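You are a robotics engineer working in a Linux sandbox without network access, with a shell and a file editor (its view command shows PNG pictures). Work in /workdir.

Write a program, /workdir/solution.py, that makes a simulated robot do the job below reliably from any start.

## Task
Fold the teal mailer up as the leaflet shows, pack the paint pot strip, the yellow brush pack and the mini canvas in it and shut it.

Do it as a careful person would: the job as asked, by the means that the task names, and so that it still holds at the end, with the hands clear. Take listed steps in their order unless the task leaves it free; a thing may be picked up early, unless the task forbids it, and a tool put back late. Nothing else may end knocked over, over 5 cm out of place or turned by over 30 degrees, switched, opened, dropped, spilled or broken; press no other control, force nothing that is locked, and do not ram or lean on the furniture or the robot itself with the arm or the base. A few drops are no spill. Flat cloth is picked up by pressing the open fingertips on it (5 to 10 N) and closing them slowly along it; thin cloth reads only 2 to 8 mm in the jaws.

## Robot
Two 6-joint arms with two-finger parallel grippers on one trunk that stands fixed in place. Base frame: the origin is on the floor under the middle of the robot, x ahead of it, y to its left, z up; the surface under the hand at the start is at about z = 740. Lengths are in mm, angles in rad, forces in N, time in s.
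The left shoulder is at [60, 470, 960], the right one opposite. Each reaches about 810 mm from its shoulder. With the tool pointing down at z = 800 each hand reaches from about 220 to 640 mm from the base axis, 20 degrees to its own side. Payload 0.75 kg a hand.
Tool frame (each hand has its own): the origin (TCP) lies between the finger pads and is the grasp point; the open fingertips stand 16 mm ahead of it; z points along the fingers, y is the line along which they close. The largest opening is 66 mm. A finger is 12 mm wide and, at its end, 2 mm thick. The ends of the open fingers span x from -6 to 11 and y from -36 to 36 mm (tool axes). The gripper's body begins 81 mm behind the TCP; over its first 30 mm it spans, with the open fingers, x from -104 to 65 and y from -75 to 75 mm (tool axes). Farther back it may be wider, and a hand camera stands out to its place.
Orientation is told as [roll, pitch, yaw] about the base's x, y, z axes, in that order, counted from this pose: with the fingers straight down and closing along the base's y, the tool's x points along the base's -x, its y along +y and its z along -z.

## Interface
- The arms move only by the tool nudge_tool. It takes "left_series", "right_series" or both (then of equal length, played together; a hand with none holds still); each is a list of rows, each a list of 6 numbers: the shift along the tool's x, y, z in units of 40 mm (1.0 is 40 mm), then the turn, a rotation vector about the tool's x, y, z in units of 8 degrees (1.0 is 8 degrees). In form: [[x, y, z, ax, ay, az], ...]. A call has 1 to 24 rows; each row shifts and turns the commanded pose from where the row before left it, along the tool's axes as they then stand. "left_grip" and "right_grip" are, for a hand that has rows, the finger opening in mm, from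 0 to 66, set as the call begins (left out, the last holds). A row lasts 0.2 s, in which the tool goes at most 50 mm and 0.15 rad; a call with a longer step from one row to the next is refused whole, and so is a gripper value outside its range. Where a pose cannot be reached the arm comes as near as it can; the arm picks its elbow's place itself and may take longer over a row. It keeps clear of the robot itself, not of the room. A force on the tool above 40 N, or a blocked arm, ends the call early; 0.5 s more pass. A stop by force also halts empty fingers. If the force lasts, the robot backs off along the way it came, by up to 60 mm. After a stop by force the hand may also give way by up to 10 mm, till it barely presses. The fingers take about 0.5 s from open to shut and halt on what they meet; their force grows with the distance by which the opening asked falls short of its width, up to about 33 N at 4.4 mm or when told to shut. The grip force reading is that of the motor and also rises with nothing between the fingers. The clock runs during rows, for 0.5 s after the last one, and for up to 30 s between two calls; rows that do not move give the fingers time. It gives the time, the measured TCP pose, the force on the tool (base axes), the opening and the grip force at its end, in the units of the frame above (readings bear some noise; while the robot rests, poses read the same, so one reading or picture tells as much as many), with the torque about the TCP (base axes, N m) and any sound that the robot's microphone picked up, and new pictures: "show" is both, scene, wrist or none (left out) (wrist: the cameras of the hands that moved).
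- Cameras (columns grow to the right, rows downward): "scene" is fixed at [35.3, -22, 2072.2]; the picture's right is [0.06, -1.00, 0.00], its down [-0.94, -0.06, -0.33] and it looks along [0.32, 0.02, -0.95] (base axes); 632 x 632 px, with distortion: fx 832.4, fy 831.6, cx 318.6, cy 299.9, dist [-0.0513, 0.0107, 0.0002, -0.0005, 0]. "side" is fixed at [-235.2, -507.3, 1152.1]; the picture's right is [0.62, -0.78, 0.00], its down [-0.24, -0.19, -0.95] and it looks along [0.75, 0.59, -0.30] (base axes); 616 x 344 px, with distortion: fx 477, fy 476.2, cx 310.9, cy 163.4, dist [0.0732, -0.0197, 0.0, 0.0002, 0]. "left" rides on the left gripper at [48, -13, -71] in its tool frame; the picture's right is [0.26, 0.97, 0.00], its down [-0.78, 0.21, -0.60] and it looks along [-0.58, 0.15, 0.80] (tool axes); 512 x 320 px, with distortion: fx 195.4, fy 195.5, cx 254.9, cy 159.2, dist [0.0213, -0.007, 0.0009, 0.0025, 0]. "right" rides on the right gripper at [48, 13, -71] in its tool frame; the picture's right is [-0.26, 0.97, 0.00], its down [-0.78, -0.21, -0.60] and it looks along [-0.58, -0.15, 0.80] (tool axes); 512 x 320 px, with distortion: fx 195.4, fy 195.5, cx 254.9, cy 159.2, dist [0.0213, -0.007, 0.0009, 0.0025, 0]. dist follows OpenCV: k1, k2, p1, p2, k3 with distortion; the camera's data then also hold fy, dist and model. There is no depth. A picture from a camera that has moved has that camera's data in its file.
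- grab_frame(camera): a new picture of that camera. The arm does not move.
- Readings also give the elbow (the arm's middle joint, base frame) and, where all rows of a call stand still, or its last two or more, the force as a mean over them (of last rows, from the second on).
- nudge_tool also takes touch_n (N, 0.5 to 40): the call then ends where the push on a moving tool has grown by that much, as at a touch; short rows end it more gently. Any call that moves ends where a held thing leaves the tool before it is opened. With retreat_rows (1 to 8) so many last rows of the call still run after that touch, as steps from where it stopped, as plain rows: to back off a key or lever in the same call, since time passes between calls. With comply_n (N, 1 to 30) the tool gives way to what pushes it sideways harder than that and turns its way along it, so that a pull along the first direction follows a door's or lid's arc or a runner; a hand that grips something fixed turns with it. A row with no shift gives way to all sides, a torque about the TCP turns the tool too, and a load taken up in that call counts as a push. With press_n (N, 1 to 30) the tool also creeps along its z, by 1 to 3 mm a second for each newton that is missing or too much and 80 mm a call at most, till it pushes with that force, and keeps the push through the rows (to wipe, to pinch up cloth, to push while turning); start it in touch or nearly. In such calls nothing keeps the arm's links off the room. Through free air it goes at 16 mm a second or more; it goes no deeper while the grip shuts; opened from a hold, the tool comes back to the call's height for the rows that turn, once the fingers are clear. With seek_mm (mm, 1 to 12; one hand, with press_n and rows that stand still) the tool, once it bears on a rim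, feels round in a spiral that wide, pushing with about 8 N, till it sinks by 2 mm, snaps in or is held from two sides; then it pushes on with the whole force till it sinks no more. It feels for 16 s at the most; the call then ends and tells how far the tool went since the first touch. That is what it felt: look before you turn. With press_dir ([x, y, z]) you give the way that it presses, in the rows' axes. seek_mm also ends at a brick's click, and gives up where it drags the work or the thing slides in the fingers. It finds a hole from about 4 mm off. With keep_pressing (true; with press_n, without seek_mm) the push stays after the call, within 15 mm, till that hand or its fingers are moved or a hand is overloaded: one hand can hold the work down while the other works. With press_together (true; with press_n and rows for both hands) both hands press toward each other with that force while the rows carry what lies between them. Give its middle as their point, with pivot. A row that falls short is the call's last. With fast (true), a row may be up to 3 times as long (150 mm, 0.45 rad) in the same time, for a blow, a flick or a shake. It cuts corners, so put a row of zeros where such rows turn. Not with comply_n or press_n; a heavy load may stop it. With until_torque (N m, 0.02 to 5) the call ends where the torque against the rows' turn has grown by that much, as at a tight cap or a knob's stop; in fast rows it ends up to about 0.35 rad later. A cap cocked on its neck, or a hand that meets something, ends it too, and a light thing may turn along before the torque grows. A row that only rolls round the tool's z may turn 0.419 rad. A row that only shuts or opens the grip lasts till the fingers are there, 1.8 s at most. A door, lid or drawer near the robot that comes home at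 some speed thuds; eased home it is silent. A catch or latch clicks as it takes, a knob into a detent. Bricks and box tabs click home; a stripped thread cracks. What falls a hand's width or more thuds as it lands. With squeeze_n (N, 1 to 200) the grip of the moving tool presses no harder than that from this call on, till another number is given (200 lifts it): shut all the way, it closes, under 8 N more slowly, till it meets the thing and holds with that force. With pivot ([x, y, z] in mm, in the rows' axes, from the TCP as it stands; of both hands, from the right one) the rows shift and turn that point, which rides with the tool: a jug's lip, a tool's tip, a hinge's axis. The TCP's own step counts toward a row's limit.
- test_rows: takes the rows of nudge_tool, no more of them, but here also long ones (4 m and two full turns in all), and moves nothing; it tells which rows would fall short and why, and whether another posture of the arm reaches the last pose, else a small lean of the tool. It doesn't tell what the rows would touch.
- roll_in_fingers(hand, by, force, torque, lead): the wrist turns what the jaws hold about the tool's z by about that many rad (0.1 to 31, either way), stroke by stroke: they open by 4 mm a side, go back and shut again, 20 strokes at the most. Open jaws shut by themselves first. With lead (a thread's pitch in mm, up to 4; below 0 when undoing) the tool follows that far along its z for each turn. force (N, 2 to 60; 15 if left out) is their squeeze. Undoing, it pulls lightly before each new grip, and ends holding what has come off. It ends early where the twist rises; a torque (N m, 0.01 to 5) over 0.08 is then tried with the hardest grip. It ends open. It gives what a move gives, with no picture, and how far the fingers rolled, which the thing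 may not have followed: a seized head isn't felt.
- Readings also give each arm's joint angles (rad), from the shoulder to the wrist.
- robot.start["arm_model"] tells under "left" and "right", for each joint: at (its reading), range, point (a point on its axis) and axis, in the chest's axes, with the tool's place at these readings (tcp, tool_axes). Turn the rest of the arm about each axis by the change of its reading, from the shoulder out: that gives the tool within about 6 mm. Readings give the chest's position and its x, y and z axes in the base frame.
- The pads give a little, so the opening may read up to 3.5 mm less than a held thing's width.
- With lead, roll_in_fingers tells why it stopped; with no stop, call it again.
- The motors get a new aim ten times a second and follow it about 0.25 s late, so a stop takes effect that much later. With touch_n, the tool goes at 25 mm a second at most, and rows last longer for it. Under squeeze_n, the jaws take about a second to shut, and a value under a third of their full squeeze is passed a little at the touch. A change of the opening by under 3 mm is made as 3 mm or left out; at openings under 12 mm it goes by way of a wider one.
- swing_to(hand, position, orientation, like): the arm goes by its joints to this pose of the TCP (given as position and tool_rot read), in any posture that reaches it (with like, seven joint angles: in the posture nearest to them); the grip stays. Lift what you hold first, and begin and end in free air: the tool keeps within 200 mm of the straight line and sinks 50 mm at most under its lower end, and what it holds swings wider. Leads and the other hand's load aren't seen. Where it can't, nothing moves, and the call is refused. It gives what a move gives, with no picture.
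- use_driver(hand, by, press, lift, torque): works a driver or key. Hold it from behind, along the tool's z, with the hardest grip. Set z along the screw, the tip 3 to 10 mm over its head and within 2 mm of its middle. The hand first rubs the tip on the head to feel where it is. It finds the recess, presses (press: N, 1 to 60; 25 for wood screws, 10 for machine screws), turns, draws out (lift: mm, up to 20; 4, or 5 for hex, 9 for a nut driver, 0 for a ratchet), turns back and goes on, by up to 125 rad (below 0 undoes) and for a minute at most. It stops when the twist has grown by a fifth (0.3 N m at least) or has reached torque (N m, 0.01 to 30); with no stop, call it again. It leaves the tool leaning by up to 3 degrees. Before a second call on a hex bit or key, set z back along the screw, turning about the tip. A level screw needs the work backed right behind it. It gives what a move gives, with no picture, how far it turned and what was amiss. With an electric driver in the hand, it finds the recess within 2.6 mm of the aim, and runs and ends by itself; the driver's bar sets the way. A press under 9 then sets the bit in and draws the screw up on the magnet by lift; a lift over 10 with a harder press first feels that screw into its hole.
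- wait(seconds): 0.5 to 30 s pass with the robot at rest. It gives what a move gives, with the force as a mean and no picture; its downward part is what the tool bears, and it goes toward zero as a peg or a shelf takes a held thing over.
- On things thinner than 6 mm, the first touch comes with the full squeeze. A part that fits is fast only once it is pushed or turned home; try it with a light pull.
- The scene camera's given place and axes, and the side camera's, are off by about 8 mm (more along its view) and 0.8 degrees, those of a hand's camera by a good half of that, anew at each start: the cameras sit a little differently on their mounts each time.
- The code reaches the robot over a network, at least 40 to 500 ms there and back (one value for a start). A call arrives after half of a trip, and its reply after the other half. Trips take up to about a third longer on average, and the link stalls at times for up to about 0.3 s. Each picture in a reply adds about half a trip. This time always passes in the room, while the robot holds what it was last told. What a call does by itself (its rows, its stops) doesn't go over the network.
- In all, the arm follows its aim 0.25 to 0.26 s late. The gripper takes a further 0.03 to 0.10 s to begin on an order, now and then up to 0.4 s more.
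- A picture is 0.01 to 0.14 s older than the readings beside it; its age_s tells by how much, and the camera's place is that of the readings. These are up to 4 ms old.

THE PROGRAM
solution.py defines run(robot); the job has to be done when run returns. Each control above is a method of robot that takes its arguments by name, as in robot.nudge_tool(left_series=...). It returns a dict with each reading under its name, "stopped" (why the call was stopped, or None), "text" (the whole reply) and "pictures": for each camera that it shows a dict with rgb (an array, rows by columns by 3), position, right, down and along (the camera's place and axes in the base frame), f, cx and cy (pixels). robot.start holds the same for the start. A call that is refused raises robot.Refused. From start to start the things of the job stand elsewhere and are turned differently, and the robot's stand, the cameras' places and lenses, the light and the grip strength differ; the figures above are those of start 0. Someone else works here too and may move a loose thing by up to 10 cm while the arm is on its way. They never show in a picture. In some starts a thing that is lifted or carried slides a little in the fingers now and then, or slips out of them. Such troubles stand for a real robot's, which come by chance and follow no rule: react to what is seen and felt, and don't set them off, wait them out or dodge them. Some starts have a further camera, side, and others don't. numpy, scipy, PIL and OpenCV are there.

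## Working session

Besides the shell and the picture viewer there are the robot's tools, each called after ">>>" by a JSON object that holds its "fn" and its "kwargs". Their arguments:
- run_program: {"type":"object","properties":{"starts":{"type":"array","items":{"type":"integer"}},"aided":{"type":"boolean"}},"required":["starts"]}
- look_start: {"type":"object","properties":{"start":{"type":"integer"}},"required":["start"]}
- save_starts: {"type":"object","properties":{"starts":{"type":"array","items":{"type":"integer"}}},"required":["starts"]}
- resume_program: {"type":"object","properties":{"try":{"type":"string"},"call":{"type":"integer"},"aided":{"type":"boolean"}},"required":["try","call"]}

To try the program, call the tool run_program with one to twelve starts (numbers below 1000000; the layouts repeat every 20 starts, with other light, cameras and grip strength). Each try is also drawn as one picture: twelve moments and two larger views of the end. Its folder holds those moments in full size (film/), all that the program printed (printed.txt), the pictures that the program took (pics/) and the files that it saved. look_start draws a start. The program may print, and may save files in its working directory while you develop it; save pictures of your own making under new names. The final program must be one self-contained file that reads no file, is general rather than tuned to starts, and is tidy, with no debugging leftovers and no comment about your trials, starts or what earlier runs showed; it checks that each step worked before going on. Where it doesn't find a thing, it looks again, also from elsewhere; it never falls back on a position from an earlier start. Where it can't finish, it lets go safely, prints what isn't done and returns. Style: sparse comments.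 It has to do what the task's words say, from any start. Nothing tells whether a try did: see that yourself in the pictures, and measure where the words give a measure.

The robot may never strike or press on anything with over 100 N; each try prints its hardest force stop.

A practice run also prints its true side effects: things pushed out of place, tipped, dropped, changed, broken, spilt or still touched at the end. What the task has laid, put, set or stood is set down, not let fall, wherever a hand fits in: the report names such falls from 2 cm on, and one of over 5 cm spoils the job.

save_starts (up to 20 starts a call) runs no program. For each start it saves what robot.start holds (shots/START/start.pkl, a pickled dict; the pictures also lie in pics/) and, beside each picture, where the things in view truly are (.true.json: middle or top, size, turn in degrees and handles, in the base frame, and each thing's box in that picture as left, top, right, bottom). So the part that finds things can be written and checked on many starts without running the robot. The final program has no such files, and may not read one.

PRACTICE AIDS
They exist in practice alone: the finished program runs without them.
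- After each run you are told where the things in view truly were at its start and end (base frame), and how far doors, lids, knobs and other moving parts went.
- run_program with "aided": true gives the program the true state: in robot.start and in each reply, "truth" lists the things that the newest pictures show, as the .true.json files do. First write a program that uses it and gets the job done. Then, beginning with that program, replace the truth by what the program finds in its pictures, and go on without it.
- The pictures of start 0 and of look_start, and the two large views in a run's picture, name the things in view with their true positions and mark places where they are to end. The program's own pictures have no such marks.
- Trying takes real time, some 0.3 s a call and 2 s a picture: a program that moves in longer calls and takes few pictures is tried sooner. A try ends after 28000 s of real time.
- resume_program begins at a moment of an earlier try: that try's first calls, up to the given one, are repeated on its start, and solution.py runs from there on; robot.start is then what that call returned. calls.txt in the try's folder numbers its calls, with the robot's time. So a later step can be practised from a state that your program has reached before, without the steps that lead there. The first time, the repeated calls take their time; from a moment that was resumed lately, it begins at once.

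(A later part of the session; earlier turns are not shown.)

```bash
cd /workdir && cat src/a_core.py src/d_hands.py
```

```text
import itertools
import re
from functools import partial

import cv2
import numpy as np
from scipy.optimize import least_squares
from scipy.spatial.transform import Rotation

TABLE = 740.0
UP = np.array([0.0, 0.0, 1.0])
LEVEL = np.array([1.0, 1.0, 0.0])
DOWN = np.diag([-1.0, 1.0, -1.0])
TIP = np.array([2.5, 0.0, 16.0])
HAND_CORNERS = np.array([(x, y, -81) for x in (-30, 30) for y in (-75, 75)] + [(65, 0, -76), (-104, 0, -100)])
STAND_EDGE, STAND_TOP = 190.0, 857.0
UPPER, CRANK, FORE, HAND = 300.0, 59.55, 300.0, 199.7
Q_MIN = np.array([-3.0, -1.78, 0.3, -3.0, -1.8, -3.0])
Q_MAX = np.array([3.0, 1.2, 3.05, 3.0, 2.15, 3.0])
STIFFNESS = np.array([120.0, 265.0, 230.0, 100.0, 120.0, 40.0]) * 1000
SAG, SAG_AT_REST = np.array([0, -0.16, -0.15, -0.67, -0.43, 0]), np.array([0, -0.12, -0.28, 0, 0.08, 0])
FRICTION, FRICTION_PER_LOAD = np.array([0.25, 0.23, 0.4, 0.07, 0.04, 0.25]), np.array([0, 0.08, 0, 0.27, 0.3, 0])
UPRIGHT = np.array([0.7, 0.4, 1.6, 0, 0.9, 0])
CAL_SIGMA = np.r_[np.radians([2, 1.5, 1.5, 3, 3, 3]), [9.0] * 3, [7.0] * 3, np.radians([0.7] * 3)]


class Failed(Exception):
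    pass


def vec(*a):
    return np.array(a, float)


def norm(v):
    return float(np.linalg.norm(v))


def unit(v):
    return np.asarray(v, float) / (norm(v) + 1e-12)


def cos_sin(deg):
    return np.cos(np.radians(deg)), np.sin(np.radians(deg))


def expm(w):
    return cv2.Rodrigues(np.asarray(w, float))[0]


def logm(R):
    return Rotation.from_matrix(R).as_rotvec()


def turn(axis, rad):
    c, s = np.cos(rad), np.sin(rad)
    if axis == 0:
        return np.array([[1, 0, 0], [0, c, -s], [0, s, c]])
    if axis == 1:
        return np.array([[c, 0, s], [0, 1, 0], [-s, 0, c]])
    return np.array([[c, -s, 0], [s, c, 0], [0, 0, 1]])


def rx(deg):
    return turn(0, np.radians(deg))


def ry(deg):
    return turn(1, np.radians(deg))


def rz(deg):
    return turn(2, np.radians(deg))


def chain(side, q):
    """TCP, tool axes, and a point and direction of each joint axis."""
    shoulder = vec(60, 470 * side, 960)
    A = turn(2, -side * q[0])
    B = A @ turn(1, q[1])
    C = B @ turn(1, q[2])
    D = C @ turn(2, -side * q[3])
    E = D @ turn(1, q[4])
    R = E @ turn(2, -side * q[5])
    elbow = shoulder + B @ vec(CRANK, 0, UPPER)
    wrist = elbow + C[:, 2] * FORE
    points = np.array([shoulder, shoulder, elbow, wrist, wrist, wrist])
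    axes = np.array([-side * A[:, 2], A[:, 1], B[:, 1], -side * C[:, 2], D[:, 1], -side * E[:, 2]])
    return wrist + R[:, 2] * HAND, R, points, axes


def gravity_load(R, points, axes):
    """Torque of the links' weight about each joint, N m."""
    hand = 64 * R[:, 2]
    fore = hand + 1.03 * (points[3] - points[2])
    upper = fore + 1.66 * (points[2] - points[1])
    return np.sum(np.cross([upper, upper, fore, hand, hand, hand], [0, 0, -0.00981]) * axes, 1)


def inverse(side, p, R, near):
    """Joint angles for a TCP pose, or None beyond reach."""
    w = p - R[:, 2] * HAND - vec(60, 470 * side, 960)
    upper, crank = np.hypot(UPPER, CRANK), np.arctan2(CRANK, UPPER)
    c = (w @ w - upper ** 2 - FORE ** 2) / (2 * upper * FORE)
    if abs(c) > 1:
        return None
    bend = np.arccos(c)
    q0 = -side * np.arctan2(w[1], w[0])
    q1 = np.arctan2(np.hypot(w[0], w[1]), w[2]) - np.arctan2(FORE * np.sin(bend), upper + FORE * c) - crank
    N = (turn(2, -side * q0) @ turn(1, q1 + bend + crank)).T @ R
    f = 1 if near[4] > 0 else -1
    q = vec(q0, q1, bend + crank, -side * np.arctan2(f * N[1, 2], f * N[0, 2]),
            f * np.arccos(np.clip(N[2, 2], -1, 1)), -side * np.arctan2(f * N[2, 1], -f * N[2, 0]))
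    q[[3, 5]] = near[[3, 5]] + (q[[3, 5]] - near[[3, 5]] + np.pi) % (2 * np.pi) - np.pi
    return q


class Pose:
    """Place of the fingertips' middle, tool axes, and the force that the tips are to exert."""

    def __init__(self, p, R, force=(0, 0, 0)):
        self.p, self.R, self.force = vec(*p), R, vec(*force)

    def shifted(self, d):
        return Pose(self.p + d, self.R, self.force)

    def backed(self, distance):
        return self.shifted(-distance * self.R[:, 2])

    def pushing(self, force=(0, 0, 0)):
        return Pose(self.p, self.R, force)

    def toward(self, other, t):
        return Pose(self.p + (other.p - self.p) * t, self.R @ expm(logm(self.R.T @ other.R) * t),
                    self.force + (other.force - self.force) * t)


class Arm:
    """One arm, with its calibration (joint zeros, shoulder shift, camera mount) and its friction."""

    def __init__(self, name, start):
        self.name, self.side = name, 1 if name == 'left' else -1
        self.cal = np.zeros(15)
        self.lag = np.zeros((2, 6))
        self.read(start)
        p, R = chain(self.side, self.q)[:2]
        picture = start['pictures'][name]
        self.mount = R.T @ (picture['position'] - p), R.T @ camera_axes(picture)
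        self.restart(self.q)

    def read(self, reply):
        self.joints = np.array(reply[self.name + '_joint angles'])
        R = Rotation.from_euler('xyz', reply[self.name + '_tool_rot']).as_matrix() @ DOWN
        coarse = np.delete(self.joints, 2)
        q = inverse(self.side, vec(*reply[self.name + '_position']), R, coarse)
        self.q = q if q is not None and np.abs(q - coarse).max() < 0.01 else coarse
        self.width = reply[self.name + '_width']
        self.felt = vec(*reply.get(self.name + '_mean force', reply[self.name + '_contact_force']))

    def restart(self, command):
        self.command, self.aim, self.way, self.lost = command, self.q, np.zeros(6), True
        self.goal = self.pose()

    def pose(self, q=None, cal=None):
        cal = self.cal if cal is None else cal
        p, R = chain(self.side, (self.q if q is None else q) + cal[:6])[:2]
        return Pose(p + cal[6:9] + R @ TIP, R)

    def solve(self, pose, near=None):
        near = self.q if near is None else near
        q = inverse(self.side, pose.p - pose.R @ TIP - self.cal[6:9], pose.R, near + self.cal[:6])
        if q is None or np.any(q - self.cal[:6] < Q_MIN) or np.any(q - self.cal[:6] > Q_MAX):
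            return None
        return q - self.cal[:6]

    def reaches(self, pose):
        """Whether a pose lies well within the joints' ranges, with the hand clear of the robot's stand."""
        q = self.solve(pose, UPRIGHT)
        if q is None or q[2] < 0.68 or abs(q[5]) > 2.85:
            return False
        p, R = chain(self.side, q)[:2]
        return all(x > STAND_EDGE or z > STAND_TOP for x, _, z in p + HAND_CORNERS @ R.T)

    def route(self, *poses):
        """Straight legs for the tips, on which the hand turns as the joints would have it."""
        path, last = [], self.goal
        for pose in poses:
            a, b = self.solve(last, UPRIGHT), self.solve(pose, UPRIGHT)
            if a is None or b is None:
                raise Failed('a pose is out of the %s arm\'s reach' % self.name)
            n = int(np.abs(b - a)[3:].max() / 0.3) + 1
            path += [Pose(last.p + (pose.p - last.p) * k / n, self.pose(a + (b - a) * k / n).R)
                     for k in range(1, n)] + [pose]
            last = pose
        return path

    def balls(self):
        """Middles and radii of balls that cover the arm."""
        tool, joints = self.pose(), chain(self.side, self.q + self.cal[:6])[2] + self.cal[6:9]
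        hand = [((-80, 0, -140), 45), ((52, 0, -95), 20), ((0, 0, -130), 45), ((0, 0, -175), 45)]
        for s in (1, -1):
            hand += [((0, s * 55, -102), 32)]
            hand += [((0, s * (self.width / 2 + d * 0.15), -d), 5 + d * 0.3) for d in (2, 10, 20, 35, 52, 75)]
        return [(tool.p + tool.R @ p, r) for p, r in hand] + \
            [(p, 55) for k in (1, 2) for p in np.linspace(joints[k], joints[k + 1], 8)]

    def camera_pose(self, q, cal=None):
        cal = self.cal if cal is None else cal
        tool = self.pose(q, cal)
        return tool.p + tool.R @ (self.mount[0] + cal[9:12] - TIP), tool.R @ expm(cal[12:]) @ self.mount[1]

    def joints_of(self, picture):
        R = camera_axes(picture) @ self.mount[1].T
        q = inverse(self.side, picture['position'] - R @ self.mount[0], R, self.q)
        return self.q if q is None else q

    def row_to(self, pose, near):
        """The row that leads to a pose, with the joints' friction and give allowed for."""
        q = self.solve(pose, near)
        if q is None:
            raise Failed('a pose is out of the %s arm\'s reach' % self.name)
        p, R, points, axes = chain(self.side, q)
        aim = q + np.cross(axes, p + R @ TIP - points) @ pose.force / STIFFNESS
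        moved = np.abs(aim - self.aim) > 4e-4
        self.way = np.where(moved, np.sign(aim - self.aim), self.way)
        self.aim = np.where(moved, aim, self.aim)
        load = gravity_load(R, points, axes)
        lag = SAG * load + SAG_AT_REST + self.way * (FRICTION + FRICTION_PER_LOAD * np.abs(load))
        command = aim + np.radians(lag) + np.where(self.way > 0, self.lag[1], self.lag[0]) * np.abs(self.way)
        p0, R0 = chain(self.side, self.command)[:2]
        p1, R1 = chain(self.side, command)[:2]
        self.command = command
        return q, np.r_[R0.T @ (p1 - p0) / 40, logm(R0.T @ R1) / np.radians(8)].tolist()

    def learn(self):
        """After a free move: what is left of the error is friction."""
        error = np.clip(self.aim - self.q, -0.006, 0.006)
        for k, way in enumerate((-1, 1)):
            self.lag[k] = np.clip(self.lag[k] + error * np.where(self.way == way, 0.35, 0.15), -0.025, 0.025)
        self.aim = np.where(error * self.way < -2e-3, self.q, self.aim)


def camera_axes(picture):
    u, _, vt = np.linalg.svd(np.array([picture['right'], picture['down'], picture['along']]).T)
    return u @ vt


class Rig:
    """Moves both arms along paths that are given in true space."""

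    def __init__(self, robot):
        self.robot = robot
        self.left, self.right = Arm('left', robot.start), Arm('right', robot.start)
        self.arms = self.left, self.right
        self.heard = ''

    def call(self, name, **args):
        reply = getattr(self.robot, name)(**args)
        if 'left_position' in reply:
            for arm in self.arms:
                arm.read(reply)
        self.heard += ' '.join(line for line in reply['text'].splitlines() if line.startswith('heard'))
        return reply

    def swing(self, arm, pose):
        """Sets the command outright, so that it is known exactly."""
        arm.goal = pose
        arm.row_to(pose, arm.q)
        p, R = chain(arm.side, arm.command)[:2]
        try:
            self.call('swing_to', hand=arm.name, position=p.tolist(), like=np.insert(arm.command, 2, 0).tolist(),
                      orientation=Rotation.from_matrix(R @ DOWN).as_euler('xyz').tolist())
            arm.lost = False
        except self.robot.Refused:
            arm.restart(arm.q)

    def move(self, paths, step=25.0, grip=None, free=False, hold=1, loosely=3, **args):
        """Plays the paths (lists of poses) together. Returns the last reply."""
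        paths = {arm: [arm.goal] + (path if isinstance(path, list) else [path]) for arm, path in paths.items()}
        poses = {arm: [] for arm in paths}
        for k in range(1, max(map(len, paths.values()))):
            legs = {arm: (path[min(k - 1, len(path) - 1)], path[min(k, len(path) - 1)]) for arm, path in paths.items()}
            n = int(np.ceil(max(max(1, norm(b.p - a.p) / step, norm(b.force - a.force) / 5,
                                    norm(logm(a.R.T @ b.R)) / min(0.1, step * 0.012)) for a, b in legs.values())))
            for arm, (a, b) in legs.items():
                poses[arm] += [a.toward(b, (i + 1) / n) for i in range(n)]
        for arm in paths:
            q = arm.q
            for pose in poses[arm]:
                q = arm.solve(pose, q)
                if q is None:
                    raise Failed('a pose is out of the %s arm\'s reach' % arm.name)
            poses[arm] += poses[arm][-1:] * hold
        for arm, opening in (grip or {}).items():
            args[arm.name + '_grip'] = float(opening)
        show = args.pop('show', None)
        first, total = 0, len(poses[arm])
        while first < total:
            rows = {}
            for arm in paths:
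                q, rows[arm.name + '_series'] = arm.q, []
                for arm.goal in poses[arm][first:first + 24]:
                    q, row = arm.row_to(arm.goal, q)
                    rows[arm.name + '_series'].append(row)
            if show and first + 24 >= total:
                rows['show'] = show
            reply = self.call('nudge_tool', **rows, **args)
            for arm in paths:
                if reply['stopped'] or arm.name + ' hand out of reach' in reply['text']:
                    arm.restart(arm.q)
                    self.swing(arm, arm.pose())
            if not reply['stopped']:
                first += 24
                continue
            row = re.search(r'row (\d+).*held thing left', reply['stopped'])
            if not (row and loosely):
                raise Failed(reply['stopped'])
            first = min(first + max(int(row.group(1)) - 1, 0), total - 1)
            loosely -= 1
        for arm in paths:
            if free is True or free is arm:
                self.swing(arm, arm.goal) if arm.lost else arm.learn()
        return reply

    def reach(self, paths, tolerance=1.6, **args):
        """A move through free air that is corrected until the tips are in place."""
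        reply = self.move(paths, free=True, **args)
        for _ in range(3):
            off = {arm: arm.goal for arm in paths if norm(arm.goal.p - arm.pose().p) > tolerance}
            if not off:
                break
            reply = self.move(off, free=True)
        return reply


def on_panel(name, angles, u, v, z=CARD / 2):
    """A point of the flat blank in its folded place, and the axes of its panel."""
    R, t = folded(angles)[name]
    return R @ vec(u, v, z) + t, R


def touching(normal, R):
    """From the middle of the card to the middle of the shut fingertips that touch it on the side of normal."""
    return normal * (CARD / 2 + 2 * abs(normal @ R[:, 1]) + 6 * abs(normal @ R[:, 0]))


def jaw(R, way):
    """The direction in which the jaws open, on the side of way."""
    return R[:, 1] * np.sign(R[:, 1] @ way)


class Hands(Eyes):
    """Ways to hold the mailer and to move its panels. Paths give (point, tool axes, force) in the mailer's frame."""

    def other(self, arm):
        return self.right if arm is self.left else self.left

    def pause(self, seconds):
        self.call('wait', seconds=seconds)

    def press(self, arm, u, v, R, force, via=90):
        """Holds a flat panel down with the shut fingertips."""
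        self.move({arm: arm.route(self.at((u, v, via), R))}, grip={arm: 0}, free=True)
        self.reach({arm: self.at((u, v, 14), R)})
        self.move({arm: self.at((u, v, 3), R, -4 * UP)}, step=4)
        self.move({arm: self.at(self.tips(arm), R, -force * UP)}, step=4)

    def unpress(self, arm, lift=80):
        light = arm.goal.pushing()
        self.move({arm: [light, light.backed(12)]}, step=5, hold=0)
        self.move({arm: arm.goal.shifted(UP * lift)}, free=True)

    def before_wall(self, arm):
        return self.at((-100, 130 * arm.side, 105), hand(arm, -5, 15, 90))

    def clasp(self, arm, v=50, z=20, lean=20):
        """Holds the mailer down by its front wall, after drawing it back to its place if it has strayed."""
        grasp = lambda: self.at((-61.5, v * arm.side, z), hand(arm, 0, lean, 90))
        self.reach({arm: arm.route(self.before_wall(arm), grasp().backed(80 - z))}, grip={arm: 44}, tolerance=3)
        self.reach({arm: grasp()}, step=12)
        self.pinch(arm, 'the front wall')
        if self.astray(BOX_PLACE, 20, 7):
            self.place = BOX_PLACE.copy()
            self.reach({arm: grasp()}, step=10)
            self.glance()
        self.move({arm: arm.pose().pushing(-15 * UP)}, step=4)

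    def unclasp(self, arm):
        light = arm.goal.pushing()
        self.move({arm: light})
        self.move({arm: light}, grip={arm: 30}, hold=2)
        self.move({arm: [light.backed(80 - self.local(light.p)[2]), self.before_wall(arm)]}, step=20, free=True)

    def pinch(self, arm, what):
        self.move({arm: arm.goal}, grip={arm: 0}, hold=4)
        if not 0.7 < arm.width < 6:
            raise Failed('%s is not between the fingers' % what)

    def astray(self, place, mm, degrees):
        return norm(self.place[:2] - place[:2]) > mm or abs(self.place[2] - place[2]) > degrees

    def braced(self, arm, poses):
        """Paths for both hands: where the other one holds the mailer, it pushes back against these poses."""
        holder = self.other(arm)
        held = holder.goal
        if held.force[2] > -8:
            return {arm: poses}

        def toward_holder(pose):
            push, way = pose.force * LEVEL, (held.p - pose.p) * LEVEL
            if push @ way <= 0:
                return pose
            across = np.cross(UP, push)
            return pose.pushing(pose.force + across * np.clip(0.7 * (across @ way) / (push @ way), -0.4, 0.4))

        poses = [toward_holder(pose) for pose in poses]
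        return {arm: poses, holder: [held.pushing(held.force * UP - 0.55 * pose.force * LEVEL) for pose in poses]}

    def sweep(self, arm, path, stops, push=0.0, most=16, step=5, gain=0.4, before=0.0):
        """Follows path(angle) from stop to stop, with a push along it that grows as the tips lag."""
        way = lambda t: unit(path(t + 0.5)[0] - path(t - 0.5)[0])
        for first, last in zip(stops, stops[1:]):
            n, poses = max(1, int(abs(last - first) / step)), []
            for t, extra in zip(np.linspace(first, last, n + 1)[1:], np.linspace(before, push, n + 1)[1:]):
                p, R, force = path(t)
                poses.append(self.at(p, R, force + way(t) * extra))
            self.move(self.braced(arm, poses), step=30, hold=0)
            lag = (path(last)[0] - self.tips(arm)) @ way(last)
            before, push = push, np.clip(push + gain * lag, 0, most)
        return before

    def ease(self, arm, path, stops, force=(0, 0, 0), step=5):
        """Goes back with a panel that springs back."""
        self.sweep(arm, lambda t: path(t)[:2] + (vec(*force),), stops, most=0, step=step)

    def bear_down(self, arm, end, pose, top, beside=(0, 0, 0), follow=None):
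        """Presses the front (end -1) or back wall over to the angle top, so that it comes to rest upright."""
        now = 140
        for k in range(9):
            t = min(top, now + 9)
            paths = self.braced(arm, [pose(t, np.clip(8 + 5 * (top - now), 0, 17 if k else 12))])
            paths.update(follow(t) if follow else {})
            self.move(paths, step=4, hold=4 if k == 0 else 10 if now < top - 6 else 3)
            u, _, z = self.tips(arm) - beside
            u, z = end * u - 61.5, z - CARD / 2
            now = np.degrees(np.arctan2(z, u) % (2 * np.pi) + np.arcsin(min(1, 2.15 / np.hypot(u, z))))
            if now > top - 1.2:
                break
        self.move({arm: pose(top, 8)}, hold=0)
        self.pause(6)

    def let_go(self):
        """Takes all force off, opens the fingers a little and draws both hands out along them."""
        for distance in (0, 30, 70):
            for arm in self.arms:
                opening = min(66, arm.width + 14) if distance == 0 and arm.width > 0.7 else None
                for away in (arm.pose().backed(distance), arm.pose().shifted(UP * distance)):
                    try:
                        self.move({arm: away}, step=12, hold=2, grip=opening and {arm: opening}, squeeze_n=200)
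                        break
                    except (Failed, self.robot.Refused):
                        continue
```

```bash
cd /workdir && cat src/e_fold.py
```

```text
BLANK_PLACE, BOX_PLACE = vec(327, -3, 0), vec(414, 12, 0)
EAR_IN = 62


def wing_pinch(arm, wall, wing, out=22):
    p, M = on_panel('left lid wing', {'back wall': wall, 'left lid wing': wing}, 168, 92 + out)
    return p, M @ rz(-10) @ hand(arm, 0, 90, 180)


def under_flap(arm, outer, top, inner, out):
    """A point under the inner wall, at a distance out from its hinge."""
    angles = wall_angles(arm.name, (outer, top, inner))
    return on_panel(arm.name + ' inner wall', angles, -10, arm.side * (169.1 + out), -0.5)[0]


class Folder(Hands):
    """Folds the blank into an open tray."""

    def slide(self, to):
        """Slides the mailer by both side flaps, aiming a little beyond since it trails the fingers."""
        way = to - self.place
        to = to + np.r_[unit(way[:2]) * min(6, 0.4 * norm(way[:2])), np.clip(0.3 * way[2], -3.5, 3.5)]

        def footing(arm):
            for out, lean, u in itertools.product((3, 12, 21, 30, 39), (0, 12, 24), (-10, 35)):
                p, R = vec(u, 190 * arm.side, 0), hand(arm, lean + 1.5 - out / 2, out, -90)
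                if all(arm.reaches(Pose(on_table(place, p), rz(place[2]) @ R)) for place in (self.place, to)):
                    return p, R
            raise Failed('the blank is out of reach')

        spot, R = {}, {}
        for arm in self.arms:
            spot[arm], R[arm] = footing(arm)
        over = lambda arm, z, force=0: self.at(spot[arm] + z * UP, R[arm], -force * UP)
        self.move({arm: arm.route(over(arm, 70)) for arm in self.arms}, grip=dict.fromkeys(self.arms, 0), free=True)
        self.reach({arm: over(arm, 13) for arm in self.arms})
        self.move({arm: over(arm, 4, 9) for arm in self.arms}, step=4)
        tips = {arm: self.tips(arm) for arm in self.arms}
        paths = {arm: [arm.pose()] for arm in self.arms}
        n = int(max(norm((to - self.place)[:2]), 2 * abs(to[2] - self.place[2])) / 10) + 2
        for self.place in np.linspace(self.place, to, n + 1)[1:]:
            for arm, path in paths.items():
                pose = self.at(tips[arm], R[arm])
                path.append(pose.pushing(4 * unit(pose.p - path[-1].p) * LEVEL - 9 * UP))
        self.move({arm: path[1:] for arm, path in paths.items()}, step=10)
        self.move({arm: [self.at(tips[arm] + z * UP, R[arm]) for z in (0, 10)] for arm in self.arms}, step=5, hold=0)
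        self.move({arm: arm.goal.shifted(70 * UP) for arm in self.arms}, free=True)

    def raise_wing(self):
        """Lifts the lid's left wing off the table by pushing a fingertip against its edge and up round the hinge."""
        left, right = self.arms
        hinge, R = vec(180, 92, CARD / 2), hand(left, 0, 10, 0)
        outward = lambda t: vec(0, *cos_sin(t))
        edge = lambda t, beyond=0: hinge + (49.5 + beyond) * outward(t) - 18 * jaw(R, outward(0))
        self.press(right, 165, -50, hand(right, -15, 25, -20), 20)
        self.move({left: left.route(self.at(edge(0, 7) + 60 * UP, R))}, grip={left: 36}, free=True)
        self.reach({left: self.at(edge(0, 7) + 8 * UP, R)}, tolerance=2.5)
        self.move({left: self.at(edge(0, 6), R, -3 * UP)}, step=3)
        start = edge(0) * LEVEL + self.tips(left) * UP
        self.move(self.braced(left, [self.at(start + 3 * outward(0), R, -3 * UP), self.at(start, R, (0, -9, -4))]),
                  step=2, hold=4)
        self.move(self.braced(left, [self.at(start, R, (0, -9, -10))]), step=2)
        error = self.tips(left) - edge(0)
        self.expect({'left lid wing': 41})
        self.sweep(left, lambda t: (edge(t) + error, R, -outward(t) * np.interp(t, [30, 70], [9, 5.6])),
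                   [0, 15, 35, 55, 78], 2, step=3, gain=0.3)
        self.pause(2)
        self.move(self.braced(left, [self.at(edge(47) + error, R, -5 * outward(39)), self.at(edge(39, 2), R),
                                     self.at(edge(39, 16), R), self.at(edge(39, 24) + 10 * UP, R)]), step=6)
        self.move({left: left.goal.shifted(40 * UP)}, free=True)
        self.unpress(right)

    def take_wing(self):
        left, wall, wing = self.left, self.angles['back wall'], self.angles['left lid wing']
        wing = max(wing, np.interp(wall, [10, 40], [42, -20]))
        grasp = lambda out: self.at(*wing_pinch(left, wall, wing, out))
        self.reach({left: left.route(grasp(110)) + [grasp(58)]}, grip={left: 26 if wall < 15 else 44})
        self.reach({left: grasp(22)}, step=8)
        if norm(left.pose().p - left.goal.p) > 6:
            raise Failed('the fingers do not get round the lid\'s wing')
        self.pinch(left, 'the lid\'s wing')

    def release_wing(self):
        left = self.left
        self.move({left: left.goal.pushing()}, grip={left: 60}, hold=3)
        self.move({left: left.goal.shifted((0, 70, 30))}, step=10)

    def fold_back_wall(self):
        """By the wing, the left hand swings lid and back wall over toward the robot."""
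        left, right = self.arms
        wall = self.angles['back wall']
        self.take_wing()
        self.press(right, -15, 20, hand(right, -20, 15, -90), 21)

        def path(t):
            p, R = wing_pinch(left, t, np.interp(t, [0, 30, 60, 90, 120, 150, 165], [41, 36, 20, 0, -20, -28, -30]))
            return p, R, -vec(cos_sin(t)[0], 0, cos_sin(t)[1]) * np.interp(t, [0, 60, 98, 120, 160], [0, 2, 13, 9, 0])

        self.expect({'back wall': 55, 'left lid wing': 4})
        push = self.sweep(left, path, [min(wall, 90)] + [t for t in (15, 30, 45, 60, 80) if t > wall + 5] + [98], 2)
        if left.width < 0.7:
            raise Failed('the lid\'s wing has slipped from the fingers')
        self.unpress(right, 10)
        self.move({right: [right.goal.shifted((-40, -80, 40)), self.at((-80, -240, 170), hand(right, -10, 15, -90))]},
                  free=True)
        self.sweep(left, path, [98, 115, 130, 146], push, before=push)
        self.expect({'back wall': 90, 'left back ear': -42, 'right back ear': -42})
        R = hand(right, 5, 15, -20)
        on_wall = lambda t, force=0: self.at(on_panel('back wall', {'back wall': t}, 109.5, -20, -0.8)[0], R, -force * UP)
        self.move({right: right.route(self.at((0, -180, 170), R))}, free=True)
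        self.reach({right: right.route(on_wall(132).shifted(50 * UP)) + [on_wall(132)]}, tolerance=2.5)
        self.bear_down(right, 1, on_wall, 162, follow=lambda t: {left: self.at(*path(t)[:2])})
        self.move({right: [on_wall(140), on_wall(140).shifted(40 * UP), self.at((0, -180, 150), R),
                           self.at((-60, -240, 150), R)]}, step=15)
        self.ease(left, path, [162, 120, 86], -4 * UP)
        self.release_wing()

    def crease_front_wall(self):
        """The right hand keeps the front wall flat on the table while the left one tips the rest up by the wing."""
        left, right = self.arms
        self.take_wing()
        hinge, held = vec(-61.5, 0, CARD / 2), left.goal
        self.press(right, -75, -25, hand(right, -25, 20, -90), 21, via=70)
        p, R = self.local(held.p) - hinge, rz(-self.place[2]) @ held.R
        path = lambda t: (hinge + ry(-t) @ p, ry(-t) @ R, np.zeros(3))
        self.expect({'front wall': 27})
        self.sweep(left, path, [0, 12, 30, 52], 2, most=5, step=4)
        self.pause(4)
        self.ease(left, path, [52, 26])
        self.unpress(right, 40)
        self.ease(left, path, [26, 0])
        self.release_wing()

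    def fold_front_wall(self):
        """The left hand pushes the front wall over in the crook of its open jaws."""
        left, right = self.arms
        self.move({left: left.route(self.at((-100, 60, 130), hand(left, -5, 5, -90))),
                   right: right.route(self.at((-10, -170, 100), hand(right, 0, 25, 0)))}, grip={left: 36}, free=True)
        self.press(right, 20, -128, hand(right, 0, 29, 0), 19, via=50)
        begin = np.clip(self.angles['front wall'] - 5, 15, 70)

        def axes(t):
            R = hand(left, np.interp(t, [95, 140], [-13, -28]), 20, -90)
            return R, 18 * jaw(R, vec(1, 0, 0))

        def path(t):
            (c, s), (R, beside) = cos_sin(t), axes(t)
            along = vec(-c, 0, s)
            p = vec(-61.5, -66, CARD / 2) + beside - 2.15 * vec(s, 0, c)
            p += 58.5 * along + vec(3.4, 0, -12.6) if t < 75 else 46 * along
            return p, R, -along * np.interp(t, [28, 60, 90, 130], [8, 6, 3, 0])

        p, R, _ = path(begin)
        self.reach({left: left.route(self.at(p + vec(-12, 0, 60), R)) + [self.at(p + vec(-10, 0, 2), R)]}, step=10)
        self.move(self.braced(left, [self.at(p, R), self.at(*path(begin))]), step=4)
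        self.expect({'front wall': 92, 'left front ear': -38, 'right front ear': -38})
        self.sweep(left, path, [begin] + [t for t in (40, 57, 75, 95, 115, 140) if t > begin + 4], 4)
        self.bear_down(left, -1, lambda t, force: self.at(*path(t)[:2], -force * UP), 159, axes(150)[1])
        self.ease(left, path, [159, 82])
        self.move({left: [left.goal.shifted((-10, 0, 5)), left.goal.shifted((-15, 20, 70))]}, step=10)
        self.unpress(right)

    def fold_ears(self, arm):
        self.clasp(self.other(arm))
        for end, wall in ((-1, 'front'), (1, 'back')):
            name = '%s %s ear' % (arm.name, wall)

            def path(t):
                R = hand(arm, end * np.interp(t, [20, 100], [6, -13]), np.interp(t, [40, 100], [47, 55]),
                         np.interp(t, [-58, 0], [-76 if end < 0 else -90, -90]))
                p, M = on_panel(name, {wall + ' wall': 90, name: max(t, 0)}, end * np.interp(t, [-10, 60, 100], [71, 84, 82]),
                                arm.side * np.interp(t, [30, 80], [149, 144]))
                return p + touching(-M[:, 2], R) + vec(-end, 0.38 * arm.side, 0) * min(t, 0), R, np.zeros(3)

            if self.angles[name] < EAR_IN:
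                start = self.at(*path(-58))
                self.reach({arm: arm.route(start.backed(60).shifted(30 * UP)) + [start]}, grip={arm: 0}, tolerance=3)
                self.expect({name: 82})
                self.sweep(arm, path, [-58, -10, 25, 60, 100, 130, 140], 2, most=5, step=6)
                self.pause(4)
                self.ease(arm, path, [140, 68], step=10)
                self.move({arm: arm.goal.backed(70)}, free=True)
        self.unclasp(self.other(arm))

    def fold_side_wall(self, arm):
        self.clasp(self.other(arm))
        sprung = self.angles[arm.name + ' outer wall'] > 33
        self.expect(wall_angles(arm.name, WALL_STATES[4]))
        self.raise_sprung_wall(arm) if sprung else self.roll_flap(arm)
        if self.seat_wall(arm):
            self.expect(wall_angles(arm.name, WALL_STATES[-1]))
            self.expect({arm.name + end + ' ear': 90 for end in (' front', ' back')})
        self.unclasp(self.other(arm))

    def outer_finger(self, arm, p, opening, lean_u, lean_out, force=0):
        R = hand(arm, lean_u, lean_out, 0)
        return self.at(p + jaw(R, vec(0, arm.side, 0)) * (opening / 2 + 2), R, (0, -force * arm.side, 0))

    def roll_flap(self, arm):
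        """The holder tips the mailer, the other hand scoops under the side flap and rolls it over the ears."""
        holder, s = self.other(arm), arm.side
        held = holder.goal
        scoop = lambda v, z: self.outer_finger(arm, vec(-10, v * s, z), 0, 0, 46)
        self.reach({arm: arm.route(scoop(250, 50)) + [scoop(243, 13)]}, grip={arm: 0}, tolerance=2.5)
        M, pivot = rz(self.place[2]) @ rx(6.5 * s) @ rz(-self.place[2]), on_table(self.place, vec(0, -103 * s, 0))
        self.move({holder: [held.pushing(), Pose(pivot + M @ (held.p - pivot) + 3.25 * UP, M @ held.R)]}, step=4, hold=2)
        self.move({arm: scoop(212, 14)}, step=5)
        self.move({arm: [self.outer_finger(arm, under_flap(arm, 12, 6, 6, 44), 0, -2, 44),
                         self.outer_finger(arm, under_flap(arm, 16, 7, 7, 42), 0, -3, 43)],
                   holder: [held.pushing(), held]}, step=5)
        legs = [(0, [(30, 10, 10, 38, -6, 40), (45, 10, 10, 35, -10, 34), (62, 10, 10, 35, -15, 26),
                     (80, 12, 12, 35, -20, 18), (90, 18, 14, 35, -22, 14)]),
                (50, [(91, 40, 14, 36, -22, 6)]), (64, [(91, 62, 14, 38, -22, 0)]), (64, [(91, 84, 16, 42, -22, 0)])]
        for opening, keys in legs:
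            poses = [self.outer_finger(arm, under_flap(arm, *key[:4]), opening, *key[4:], 1.5) for key in keys]
            self.move(self.braced(arm, poses), grip={arm: opening}, step=7)

    def raise_sprung_wall(self, arm):
        """The open jaws come round a half rolled wall from outside and stand it up."""
        def pose(outer, out, lean_u, lean_out, force):
            p = on_panel(arm.name + ' outer wall', {arm.name + ' outer wall': outer}, -10, arm.side * (103.2 + out), 0)[0]
            R = hand(arm, lean_u, lean_out, 0)
            return self.at(p - 33 * jaw(R, vec(0, arm.side, 0)), R, (0, -force * arm.side, 0))

        start = pose(36, 48, -8, 52, 0)
        self.reach({arm: arm.route(start.backed(70)) + [start]}, grip={arm: 66}, tolerance=2.5)
        for key in ((55, 48, -12, 42, 1), (72, 48, -18, 26, 2), (86, 50, -22, 10, 2), (90, 52, -22, 0, 2)):
            self.move(self.braced(arm, [pose(*key)]), step=6)

    def seat_wall(self, arm):
        """Closes the jaws on the rolled wall and draws it down till its tabs click into the floor."""
        def astride(opening, z, lean=0, force=2):
            v = arm.side * (105.5 - max(opening, 10) / 2)
            return self.at((-8, v, z), hand(arm, -22, lean, 0), -force * UP)

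        R, self.heard = hand(arm, -22, 0, 0), ''
        for opening, z in ((56, 46), (47, 33), (38, 23), (30, 17)):
            self.move({arm: astride(opening, z)}, grip={arm: opening}, step=6)
        self.move({arm: astride(18, 17)}, grip={arm: 0}, step=6, hold=3)
        for _ in range(3):
            self.move({arm: astride(arm.width - 3, 18, 13, -3)}, step=3, hold=2)
            self.move({arm: astride(arm.width, 18, 0, 0)}, step=3)
            if arm.width < 12:
                break
        shut = 5 < arm.width < 14
        self.move({arm: self.at(self.tips(arm), R, -22 * UP)}, grip={arm: 0}, squeeze_n=14, step=3, hold=4)
        self.move({arm: arm.pose()})
        v = self.tips(arm)[1]
        self.move({arm: arm.goal}, grip={arm: 30}, hold=3, squeeze_n=200)
        self.move({arm: [self.at((-8, v, 30), R), self.at((-28, v, 100), R)]}, step=10)
        if shut and 'click' not in self.heard:
            R = hand(arm, -15, 10, -90)
            top = lambda z, force=0: self.at((-3, v, z), R, -force * UP)
            self.reach({arm: arm.route(self.at((-25, v, 110), R)) + [top(76)]}, grip={arm: 0})
            self.move({arm: [top(64, 6), top(63, 21)]}, step=4, hold=4)
            self.move({arm: [top(66), self.at((-25, v + 10 * arm.side, 120), R)]}, step=8)
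        return shut
```

```bash
cd /workdir && cat src/c_job.py src/h_job.py src/dbg.py
```

```text
WALL_STATES = [(0, 0, 0), (12, 8, 8), (25, 20, 12), (40, 40, 30), (52, 58, 51), (65, 65, 65), (78, 75, 85),
               (90, 81, 98)]
RANGES = {'back wall': (0, 110), 'front wall': (0, 110), 'lid': (0, 90), 'tuck flap': (0, 90),
          **{side + ' lid wing': (0, 100) for side in SIDES.values()},
          **{side + end + ' ear': (-50, 90) for side in SIDES.values() for end in (' front', ' back')}}


def tool(lean_u=0, lean_v=0, spin=0):
    """Tool axes: the hand leans toward +u and +v by these angles, and is spun about its fingers."""
    return expm(np.radians(vec(-lean_v, lean_u, 0))) @ rz(spin) @ DOWN


def hand(arm, lean_u=0, lean_out=0, spin=0):
    """The same, mirrored for the right hand."""
    return tool(lean_u, lean_out * arm.side, spin * arm.side)


def wall_angles(side, state):
    return {side + ' ' + part: angle for part, angle in zip(('outer wall', 'wall top', 'inner wall'), state)}


class Eyes(Rig):
    """Knows where the mailer is (place: x, y, yaw) and how far each of its creases is folded (angles)."""

    def __init__(self, robot):
        super().__init__(robot)
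        self.scene_fix = np.zeros(6)
        self.place = None
        self.angles = dict.fromkeys(HINGES, 0.0)
        self.loose = set()

    def view_of(self, name, picture):
        if name == 'scene':
            view = View(picture, picture['position'], camera_axes(picture))
            view.nudge(self.scene_fix)
        else:
            arm = self.left if name == 'left' else self.right
            view = View(picture, *arm.camera_pose(arm.joints_of(picture)))
        for arm in self.arms:
            if arm.name != name:
                view.hide(arm.balls())
        return view

    def look(self, name):
        return self.view_of(name, self.call('grab_frame', camera=name)['pictures'][name])

    def at(self, p, R, force=(0, 0, 0)):
        """A pose that is given in the mailer's frame."""
        M = rz(self.place[2])
        return Pose(on_table(self.place, vec(*p)), M @ R, M @ vec(*force))

    def local(self, p):
        return rz(-self.place[2]) @ (p - vec(*self.place[:2], TABLE))

    def tips(self, arm):
        return self.local(arm.pose().p)

    def parked(self, arm):
        return Pose((130, 190 * arm.side, 1000), hand(arm, spin=-70))

    def ready(self, arm):
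        return Pose((self.place[0] - 70, self.place[1] + 300 * arm.side, TABLE + 170), hand(arm, 0, 30, -75))

    def calibrate(self):
        """Finds both arms' errors, the scene camera's and the blank's place from views of the blank."""
        stations = [(330, 170, 940, 0, 10, -20), (400, 130, 860, -20, 0, 20), (330, 150, 830, 10, 45, -70),
                    (430, 170, 850, 0, 20, -125), (340, 120, 820, 0, 0, -60), (340, 130, 820, -20, 0, 15),
                    (400, 140, 840, 15, 50, -20), (330, 130, 850, 20, 15, -100)]
        for arm in self.arms:
            self.swing(arm, self.parked(arm))
        for _ in range(3):
            before = self.sight_from_scene()
            self.place = before[1][3]
            sights = []
            for x, y, z, *turns in stations:
                poses = {arm: Pose((x, y * arm.side, z), hand(arm, *turns)) for arm in self.arms}
                pictures = self.move(poses, step=35, free=True, hold=2, show='wrist')['pictures']
                for arm in self.arms:
                    sight = sight_blank(self.view_of(arm.name, pictures[arm.name]), self.place)
                    if sight is not None:
                        sights.append((arm, arm.joints_of(pictures[arm.name]), sight))
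                self.solve_calibration(before, sights)
            self.move({arm: [arm.goal.shifted((0, 40 * arm.side, 100)), self.parked(arm)] for arm in self.arms},
                      step=35, free=True)
            after = self.sight_from_scene()
            still = norm(after[1][3] - self.place) < 9
            if still and min(sum(sight[0] is arm for sight in sights) for arm in self.arms) > 4:
                return
        raise Failed('the hand cameras could not be matched to the blank')

    def sight_from_scene(self):
        for _ in range(3):
            picture = self.call('grab_frame', camera='scene')['pictures']['scene']
            sight = sight_blank(self.view_of('scene', picture), vec(320, 0, 0), half=500, spread=66)
            if sight is not None:
                return (picture['position'], camera_axes(picture)), sight
        raise Failed('no flat mailer in sight')

    def solve_calibration(self, scene, sights):
        sigma = np.r_[CAL_SIGMA, CAL_SIGMA, [10.0] * 3, np.radians([0.8] * 3), 100, 100, 20]
        mean = np.r_[np.zeros(36), self.place]
        (c, R), scene_sight = scene

        def errors(z):
            x = mean + z * sigma
            cal = {self.left: x[:15], self.right: x[15:30]}
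            out = [sight_error(sight, *arm.camera_pose(q, cal[arm]), x[36:]) for arm, q, sight in sights]
            out = [e / (1 + e @ e / 40) ** 0.25 for e in out]
            return np.concatenate([z, sight_error(scene_sight, c + x[30:33], expm(x[33:36]) @ R, x[36:])] + out)

        now = np.r_[self.left.cal, self.right.cal, self.scene_fix, self.place]
        x = mean + least_squares(errors, (now - mean) / sigma, method='lm', xtol=1e-4, ftol=1e-4).x * sigma
        self.left.cal, self.right.cal, self.scene_fix, self.place = x[:15], x[15:30], x[30:36], x[36:]
        for arm in self.arms:
            arm.goal = arm.pose(arm.aim)

    def expect(self, angles):
        self.angles.update(angles)
        self.loose.update(angles)

    def survey(self):
        """With both hands out of the way: the mailer's place and angles, from all three cameras."""
        for lift in (0, 50, 100):
            self.move({arm: arm.route(self.ready(arm).shifted(UP * lift)) for arm in self.arms}, step=35, free=True)
            self.move({arm: arm.goal for arm in self.arms}, grip=dict.fromkeys(self.arms, 66))
            views = [self.look(name) for name in ('scene', 'left', 'right')]
            found = search_mailer(views[0], self.place, self.angles, 200, 45)
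            starts = [found] if norm(found - self.place) < 12 else [found, self.place]
            fits = [self.fit_from(views, place) for place in starts]
            place, angles, agreeing = max(fits, key=lambda fit: overlap(views, *fit[:2]))
            if agreeing > 120:
                self.place = place
                self.angles.update({name: angles[name] for name in self.loose})
                return
        raise Failed('the mailer is not to be seen')

    def fit_from(self, views, place):
        choices = [[{name: angle} for angle in range(low, high + 1, 10)]
                   for name, (low, high) in RANGES.items() if name in self.loose]
        choices += [[wall_angles(side, state) for state in WALL_STATES]
                    for side in SIDES.values() if side + ' outer wall' in self.loose]
        place = fit_mailer(views, place, self.angles, self.loose, (14, 8))[0]
        return fit_mailer(views, place, search_angles(views, place, self.angles, choices), self.loose)

    def glance(self):
        """Follows a small shift of the mailer while the hands stay at work."""
        place, _, agreeing = fit_mailer([self.look('scene')], self.place, self.angles, self.loose)
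        if agreeing > 80:
            self.place = place


class Job(Closer):
    def __init__(self, robot):
        super().__init__(robot)
        self.done = []

    def steps(self):
        """Each step: what it achieves, how it is done, and how to tell that it has worked."""
        a = self.angles
        for name in SIZES:
            yield ('making room at the ' + name, partial(self.put_aside, name),
                   lambda name=name: not in_the_way(name, self.items[name]))
        yield 'placing the blank', partial(self.slide, BLANK_PLACE), lambda: not self.astray(BLANK_PLACE, 18, 5)
        yield 'raising the wing', self.raise_wing, lambda: a['left lid wing'] > 28
        yield 'the back wall', self.fold_back_wall, lambda: a['back wall'] > 79
        yield 'placing the blank again', partial(self.slide, BOX_PLACE), lambda: not self.astray(BOX_PLACE, 14, 4)
        yield 'creasing the front wall', self.crease_front_wall, lambda: a['front wall'] > 15
        yield 'the front wall', self.fold_front_wall, lambda: a['front wall'] > 79
        for arm in (self.right, self.left):
            yield ('the %s ears' % arm.name, partial(self.fold_ears, arm),
                   lambda arm=arm: min(a[arm.name + ' front ear'], a[arm.name + ' back ear']) >= EAR_IN)
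        for arm in self.arms:
            yield 'the %s side wall' % arm.name, partial(self.fold_side_wall, arm), partial(self.wall_locked, arm)
        for name in SIZES:
            yield 'packing the ' + name, partial(self.pack, name), lambda name=name: name in self.packed
        yield 'the tuck flap', self.crease_tuck_flap, lambda: a['tuck flap'] > 48
        for arm in self.arms:
            yield ('the %s wing of the lid' % arm.name, partial(self.crease_wing, arm),
                   lambda arm=arm: a[arm.name + ' lid wing'] > 80)
        yield 'lowering the lid', self.lower_lid, lambda: a['lid'] > 42
        yield 'shutting the lid', self.shut_lid, lambda: a['lid'] > 85

    def wall_locked(self, arm):
        if self.angles[arm.name + ' outer wall'] < 80:
            return False
        held = {**wall_angles(arm.name, WALL_STATES[-1]), arm.name + ' front ear': 90, arm.name + ' back ear': 90}
        if arm is self.right:
            held.update({'front wall': 90, 'back wall': 90})
        self.angles.update(held)
        self.loose -= set(held)
        return True

    def attempt(self, what, action):
        try:
            action()
        except (Failed, self.robot.Refused) as trouble:
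            print('Trouble with %s: %s' % (what, trouble))
            self.let_go()
        self.survey()

    def work(self):
        if self.place is None:
            self.calibrate()
            self.items = {name: self.locate(name) for name in SIZES}
        for what, action, worked in self.steps():
            for tries in range(6):
                if what in self.done or worked():
                    break
                if tries == 5:
                    raise Failed('%s did not work' % what)
                self.attempt(what, action)
            self.done.append(what)


def run(robot):
    job = Job(robot)
    try:
        job.work()
    except (Failed, robot.Refused) as trouble:
        job.let_go()
        print('Gave up: %s. Not done: %s.' % (trouble, ', '.join(s[0] for s in job.steps() if s[0] not in job.done)))


import pickle, time, base64, zlib, traceback
np.set_printoptions(precision=1, suppress=True, linewidth=220)
REF = {'teal mailer': (0, 0), 'back wall': (91.1, 0), 'front wall': (-90.9, 0), 'lid': (180.4, 0), 'tuck flap': (266, 0)}
for _n, _s in (('left', 1), ('right', -1)):
    REF.update({_n + ' back ear': (89.7, _s * 127.3), _n + ' front ear': (-89.7, _s * 127.3), _n + ' inner wall': (0, _s * 198.35), _n + ' outer wall': (0, _s * 133), _n + ' wall top': (0, _s * 165.8), _n + ' lid wing': (181.7, _s * 113.8)})
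ab = lambda n: ''.join(w[0] for w in n.split()) if ' ' in n else n
SHOW = False
VERBOSE = False
STOP_AFTER = None
MAX_TRIES = 3


class Halt(Exception): pass


class Dbg(Job):
    def __init__(s, robot):
        s.n = 0; s.T = {}; s.fresh = set(); s.log = []; s.lines = []; s.fix = None; s.verbose = True; s.tries = {}
        super().__init__(robot)
        s.note(robot.start)

    def note(s, r):
        for t in r.get('truth', []): s.T[t['name'].replace('teal mailer ', '')] = t
        s.fresh = {t['name'].replace('teal mailer ', '') for t in r.get('truth', [])}

    def call(s, name, **args):
        h = s.heard
        where = [f.name for f in traceback.extract_stack()[:-1] if f.name not in ('call', 'move', 'reach', 'wrapped', '<lambda>', '<listcomp>', 'look')][-2:]
        if SHOW and name == 'nudge_tool' and 'show' not in args and (SHOW is True or set(where) & set(SHOW)): args['show'] = 'wrist'
        try: r = super().call(name, **args)
        except s.robot.Refused as e: s.say('REFUSED', name, e); raise
        s.n += 1; s.note(r); s.reply = r
        if r['stopped']: s.say('STOP', where, r['stopped'][:90])
        if s.heard != h: s.say('SOUND', where[-1], s.heard[len(h):])
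        pics = {k: {**p, 'rgb': cv2.imencode('.jpg', p['rgb'], [1, 97, cv2.IMWRITE_JPEG_SAMPLING_FACTOR, cv2.IMWRITE_JPEG_SAMPLING_FACTOR_444])[1]} for k, p in (r.get('pictures') or {}).items()}
        s.log.append(dict(n=s.n, name=name, where=where, text=r['text'], t=r.get('t'), **{a.name: dict(q=a.q, aim=a.aim, cmd=a.command, way=a.way, felt=a.felt, w=a.width, goal=(a.goal.p, a.goal.R, a.goal.force), cal=a.cal, mount=a.mount) for a in s.arms}, truth=r.get('truth'), pictures=pics or None, scene_fix=s.scene_fix, place=s.place, angles=dict(s.angles), loose=set(s.loose), fix=s.fix))
        if name == 'nudge_tool' and s.place is not None and s.fix is not None:
            s.rep('/'.join(where), *[a for a in s.arms if a.name + '_series' in args], quiet=True)
        return r

    def say(s, *a, quiet=False):
        line = '%d ' % s.n + ' '.join(str(x) for x in a); s.lines.append(('  ' if quiet else '') + line)
        if VERBOSE and not quiet or a[0] in ('FINISHED', 'HALT'): print(line)

    def true_place(s):
        if s.fix is None:
            names = [n for n in s.fresh if n in REF]
            a = np.array([complex(*REF[n]) for n in names]); b = np.array([complex(*s.T[n]['centre'][:2]) for n in names])
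            r = np.sum((b - b.mean()) * np.conj(a - a.mean())); r /= abs(r); o = b.mean() - r * a.mean()
            p = vec(o.real, o.imag, np.degrees(np.angle(r)))
            dy = s.place[2] - p[2]; s.fix = vec(*(s.place[:2] - rz(dy)[:2, :2] @ p[:2]), dy)
        m = s.T['teal mailer']
        return s.fixed(vec(*m['centre'][:2], (m['yaw'] + 270) % 360 - 180))

    def fixed(s, p): return vec(*(rz(s.fix[2])[:2, :2] @ p[:2] + s.fix[:2]), p[2] + s.fix[2])

    def truth(s):
        if not s.T or not s.fresh: return ''
        m = s.T['teal mailer']; d = s.true_place() - s.place
        return 'box %s t%s z%d ' % (np.round(np.r_[rz(-s.place[2])[:2, :2] @ d[:2], d[2]]).astype(int), m['tilt'], m['centre'][2] - 741) + ' '.join('%s=%.0f' % (ab(n), s.T[n]['now']) for n in sorted(s.fresh) if abs(s.T[n].get('now', 0)) > 1.5 and (n in s.loose or abs(s.T[n]['now'] - s.angles[n]) > 4))

    def rep(s, tag, *arms, quiet=False):
        M = rz(s.place[2]); o = tag + ' '; I = lambda v: str(np.round(v).astype(int))
        for a in arms:
            p = a.pose().p
            o += '%s %s e%s F%s w%.1f | ' % (a.name[0].upper(), I(s.local(p)), I(M.T @ (p - a.goal.p)), I(M.T @ a.felt), a.width)
        s.say(o + s.truth(), quiet=quiet)

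    def snap(s, *cams):
        for c in cams: s.call('grab_frame', camera=c)
        s.say('snap', s.truth())

    def calibrate(s):
        super().calibrate()
        if s.T: s.true_place()
        s.say('cal', s.place, s.fix)

    def item(s, name):
        t = s.T[name]; return s.fixed(vec(*t['centre'][:2], t['yaw']))

    def item_error(s, name, p):
        if name not in s.T: return ''
        t = s.item(name); return 'err %s %d%s' % (np.round(rz(-t[2])[:2, :2] @ (p - t)[:2]), (p[2] - t[2] + 90) % 180 - 90, '' if name in s.fresh else ' (stale)')

    def locate(s, name):
        n = s.n; p = super().locate(name); s.say('locate', ab(name), np.round(p), s.item_error(name, p), s.n - n, quiet=s.n - n < 2); return p

    def spot(s, arm, name, *a, **k):
        p = super().spot(arm, name, *a, **k); s.say('spot', ab(name), np.round(p), s.item_error(name, p), quiet=True); return p

    def attempt(s, what, action):
        s.tries[what] = s.tries.get(what, 0) + 1
        if s.tries[what] > MAX_TRIES: raise Halt('tries')
        s.say('>', what, quiet=True)
        def wrapped():
            try: action()
            except Exception as e: s.say('TROUBLE', str(e)[:80], [(f.name, f.lineno) for f in traceback.extract_tb(e.__traceback__)][1:-1], quiet=isinstance(e, Failed)); raise
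        before = {n: s.T[n].get('now', 0) for n in s.T}
        super().attempt(what, wrapped)
        o = ''
        if s.T:
            d = s.true_place() - s.place
            o = 'err%s ' % np.round(d).astype(int) + ' '.join('%s=%.0f/%.0f' % (ab(n), s.T[n]['now'], s.angles[n]) for n in HINGES if n in s.T and (abs(s.T[n]['now'] - before.get(n, 0)) > 6 or abs(s.T[n]['now'] - s.angles[n]) > 12))
            for n in SIZES:
                if n in what and 'pack' in what[:5]: p = s.item(n); o += ' item %s yaw %d z%d tilt %s' % (np.round(s.local(vec(*p[:2], 0))[:2]), (p[2] - s.place[2]) % 180 - 90, s.T[n]['centre'][2] - 740, s.T[n]['tilt'])
        s.say(what.replace('the ', '').replace('making room at', 'aside')[:18], np.round(s.place).astype(int), o)
        s.checkpoint(str(s.n))
        if STOP_AFTER and STOP_AFTER in what: raise Halt('stop')

    def save(s):
        pickle.dump(s.log, open('log.pkl', 'wb')); open('lines.txt', 'w').write('\n'.join(s.lines) + '\n')

    def checkpoint(s, tag):
        skip = ('robot', 'log', 'lines', 'left', 'right', 'arms', 'reply')
        plain = lambda a: {k: ((v.p, v.R, v.force) if isinstance(v, Pose) else v) for k, v in a.__dict__.items()}
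        d = dict(job={k: v for k, v in s.__dict__.items() if k not in skip}, left=plain(s.left), right=plain(s.right))
        open('state_%s.txt' % tag, 'w').write('STATE = %r\n' % base64.b64encode(zlib.compress(pickle.dumps(d))).decode())

    @classmethod
    def restore(cls, robot, state):
        d = pickle.loads(zlib.decompress(base64.b64decode(state)))
        s = cls.__new__(cls); s.angles = dict.fromkeys(HINGES, 0.); s.loose = set(); s.items = {}; s.packed = set(); s.done = []
        s.__dict__.update(d['job']); s.robot = robot; s.log = []; s.lines = []; s.tries = {}
        for h in ('left', 'right'):
            a = Arm.__new__(Arm); a.lost = False; a.__dict__.update(d[h]); a.goal = Pose(*a.goal); setattr(s, h, a)
        s.arms = s.left, s.right
        return s


STATES = []
def experiment(j): j.work()
def run(robot):
    j = min((Dbg.restore(robot, s) for s in STATES), key=lambda j: sum(norm(a.joints - robot.start[a.name + '_joint angles']) for a in j.arms)) if STATES else Dbg(robot)
    try:
        experiment(j)
        j.say('FINISHED')
    except (Halt, Failed) as e:
        j.say('HALT', e)
    except Exception:
        j.say(traceback.format_exc()[-600:])
    j.save()
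```

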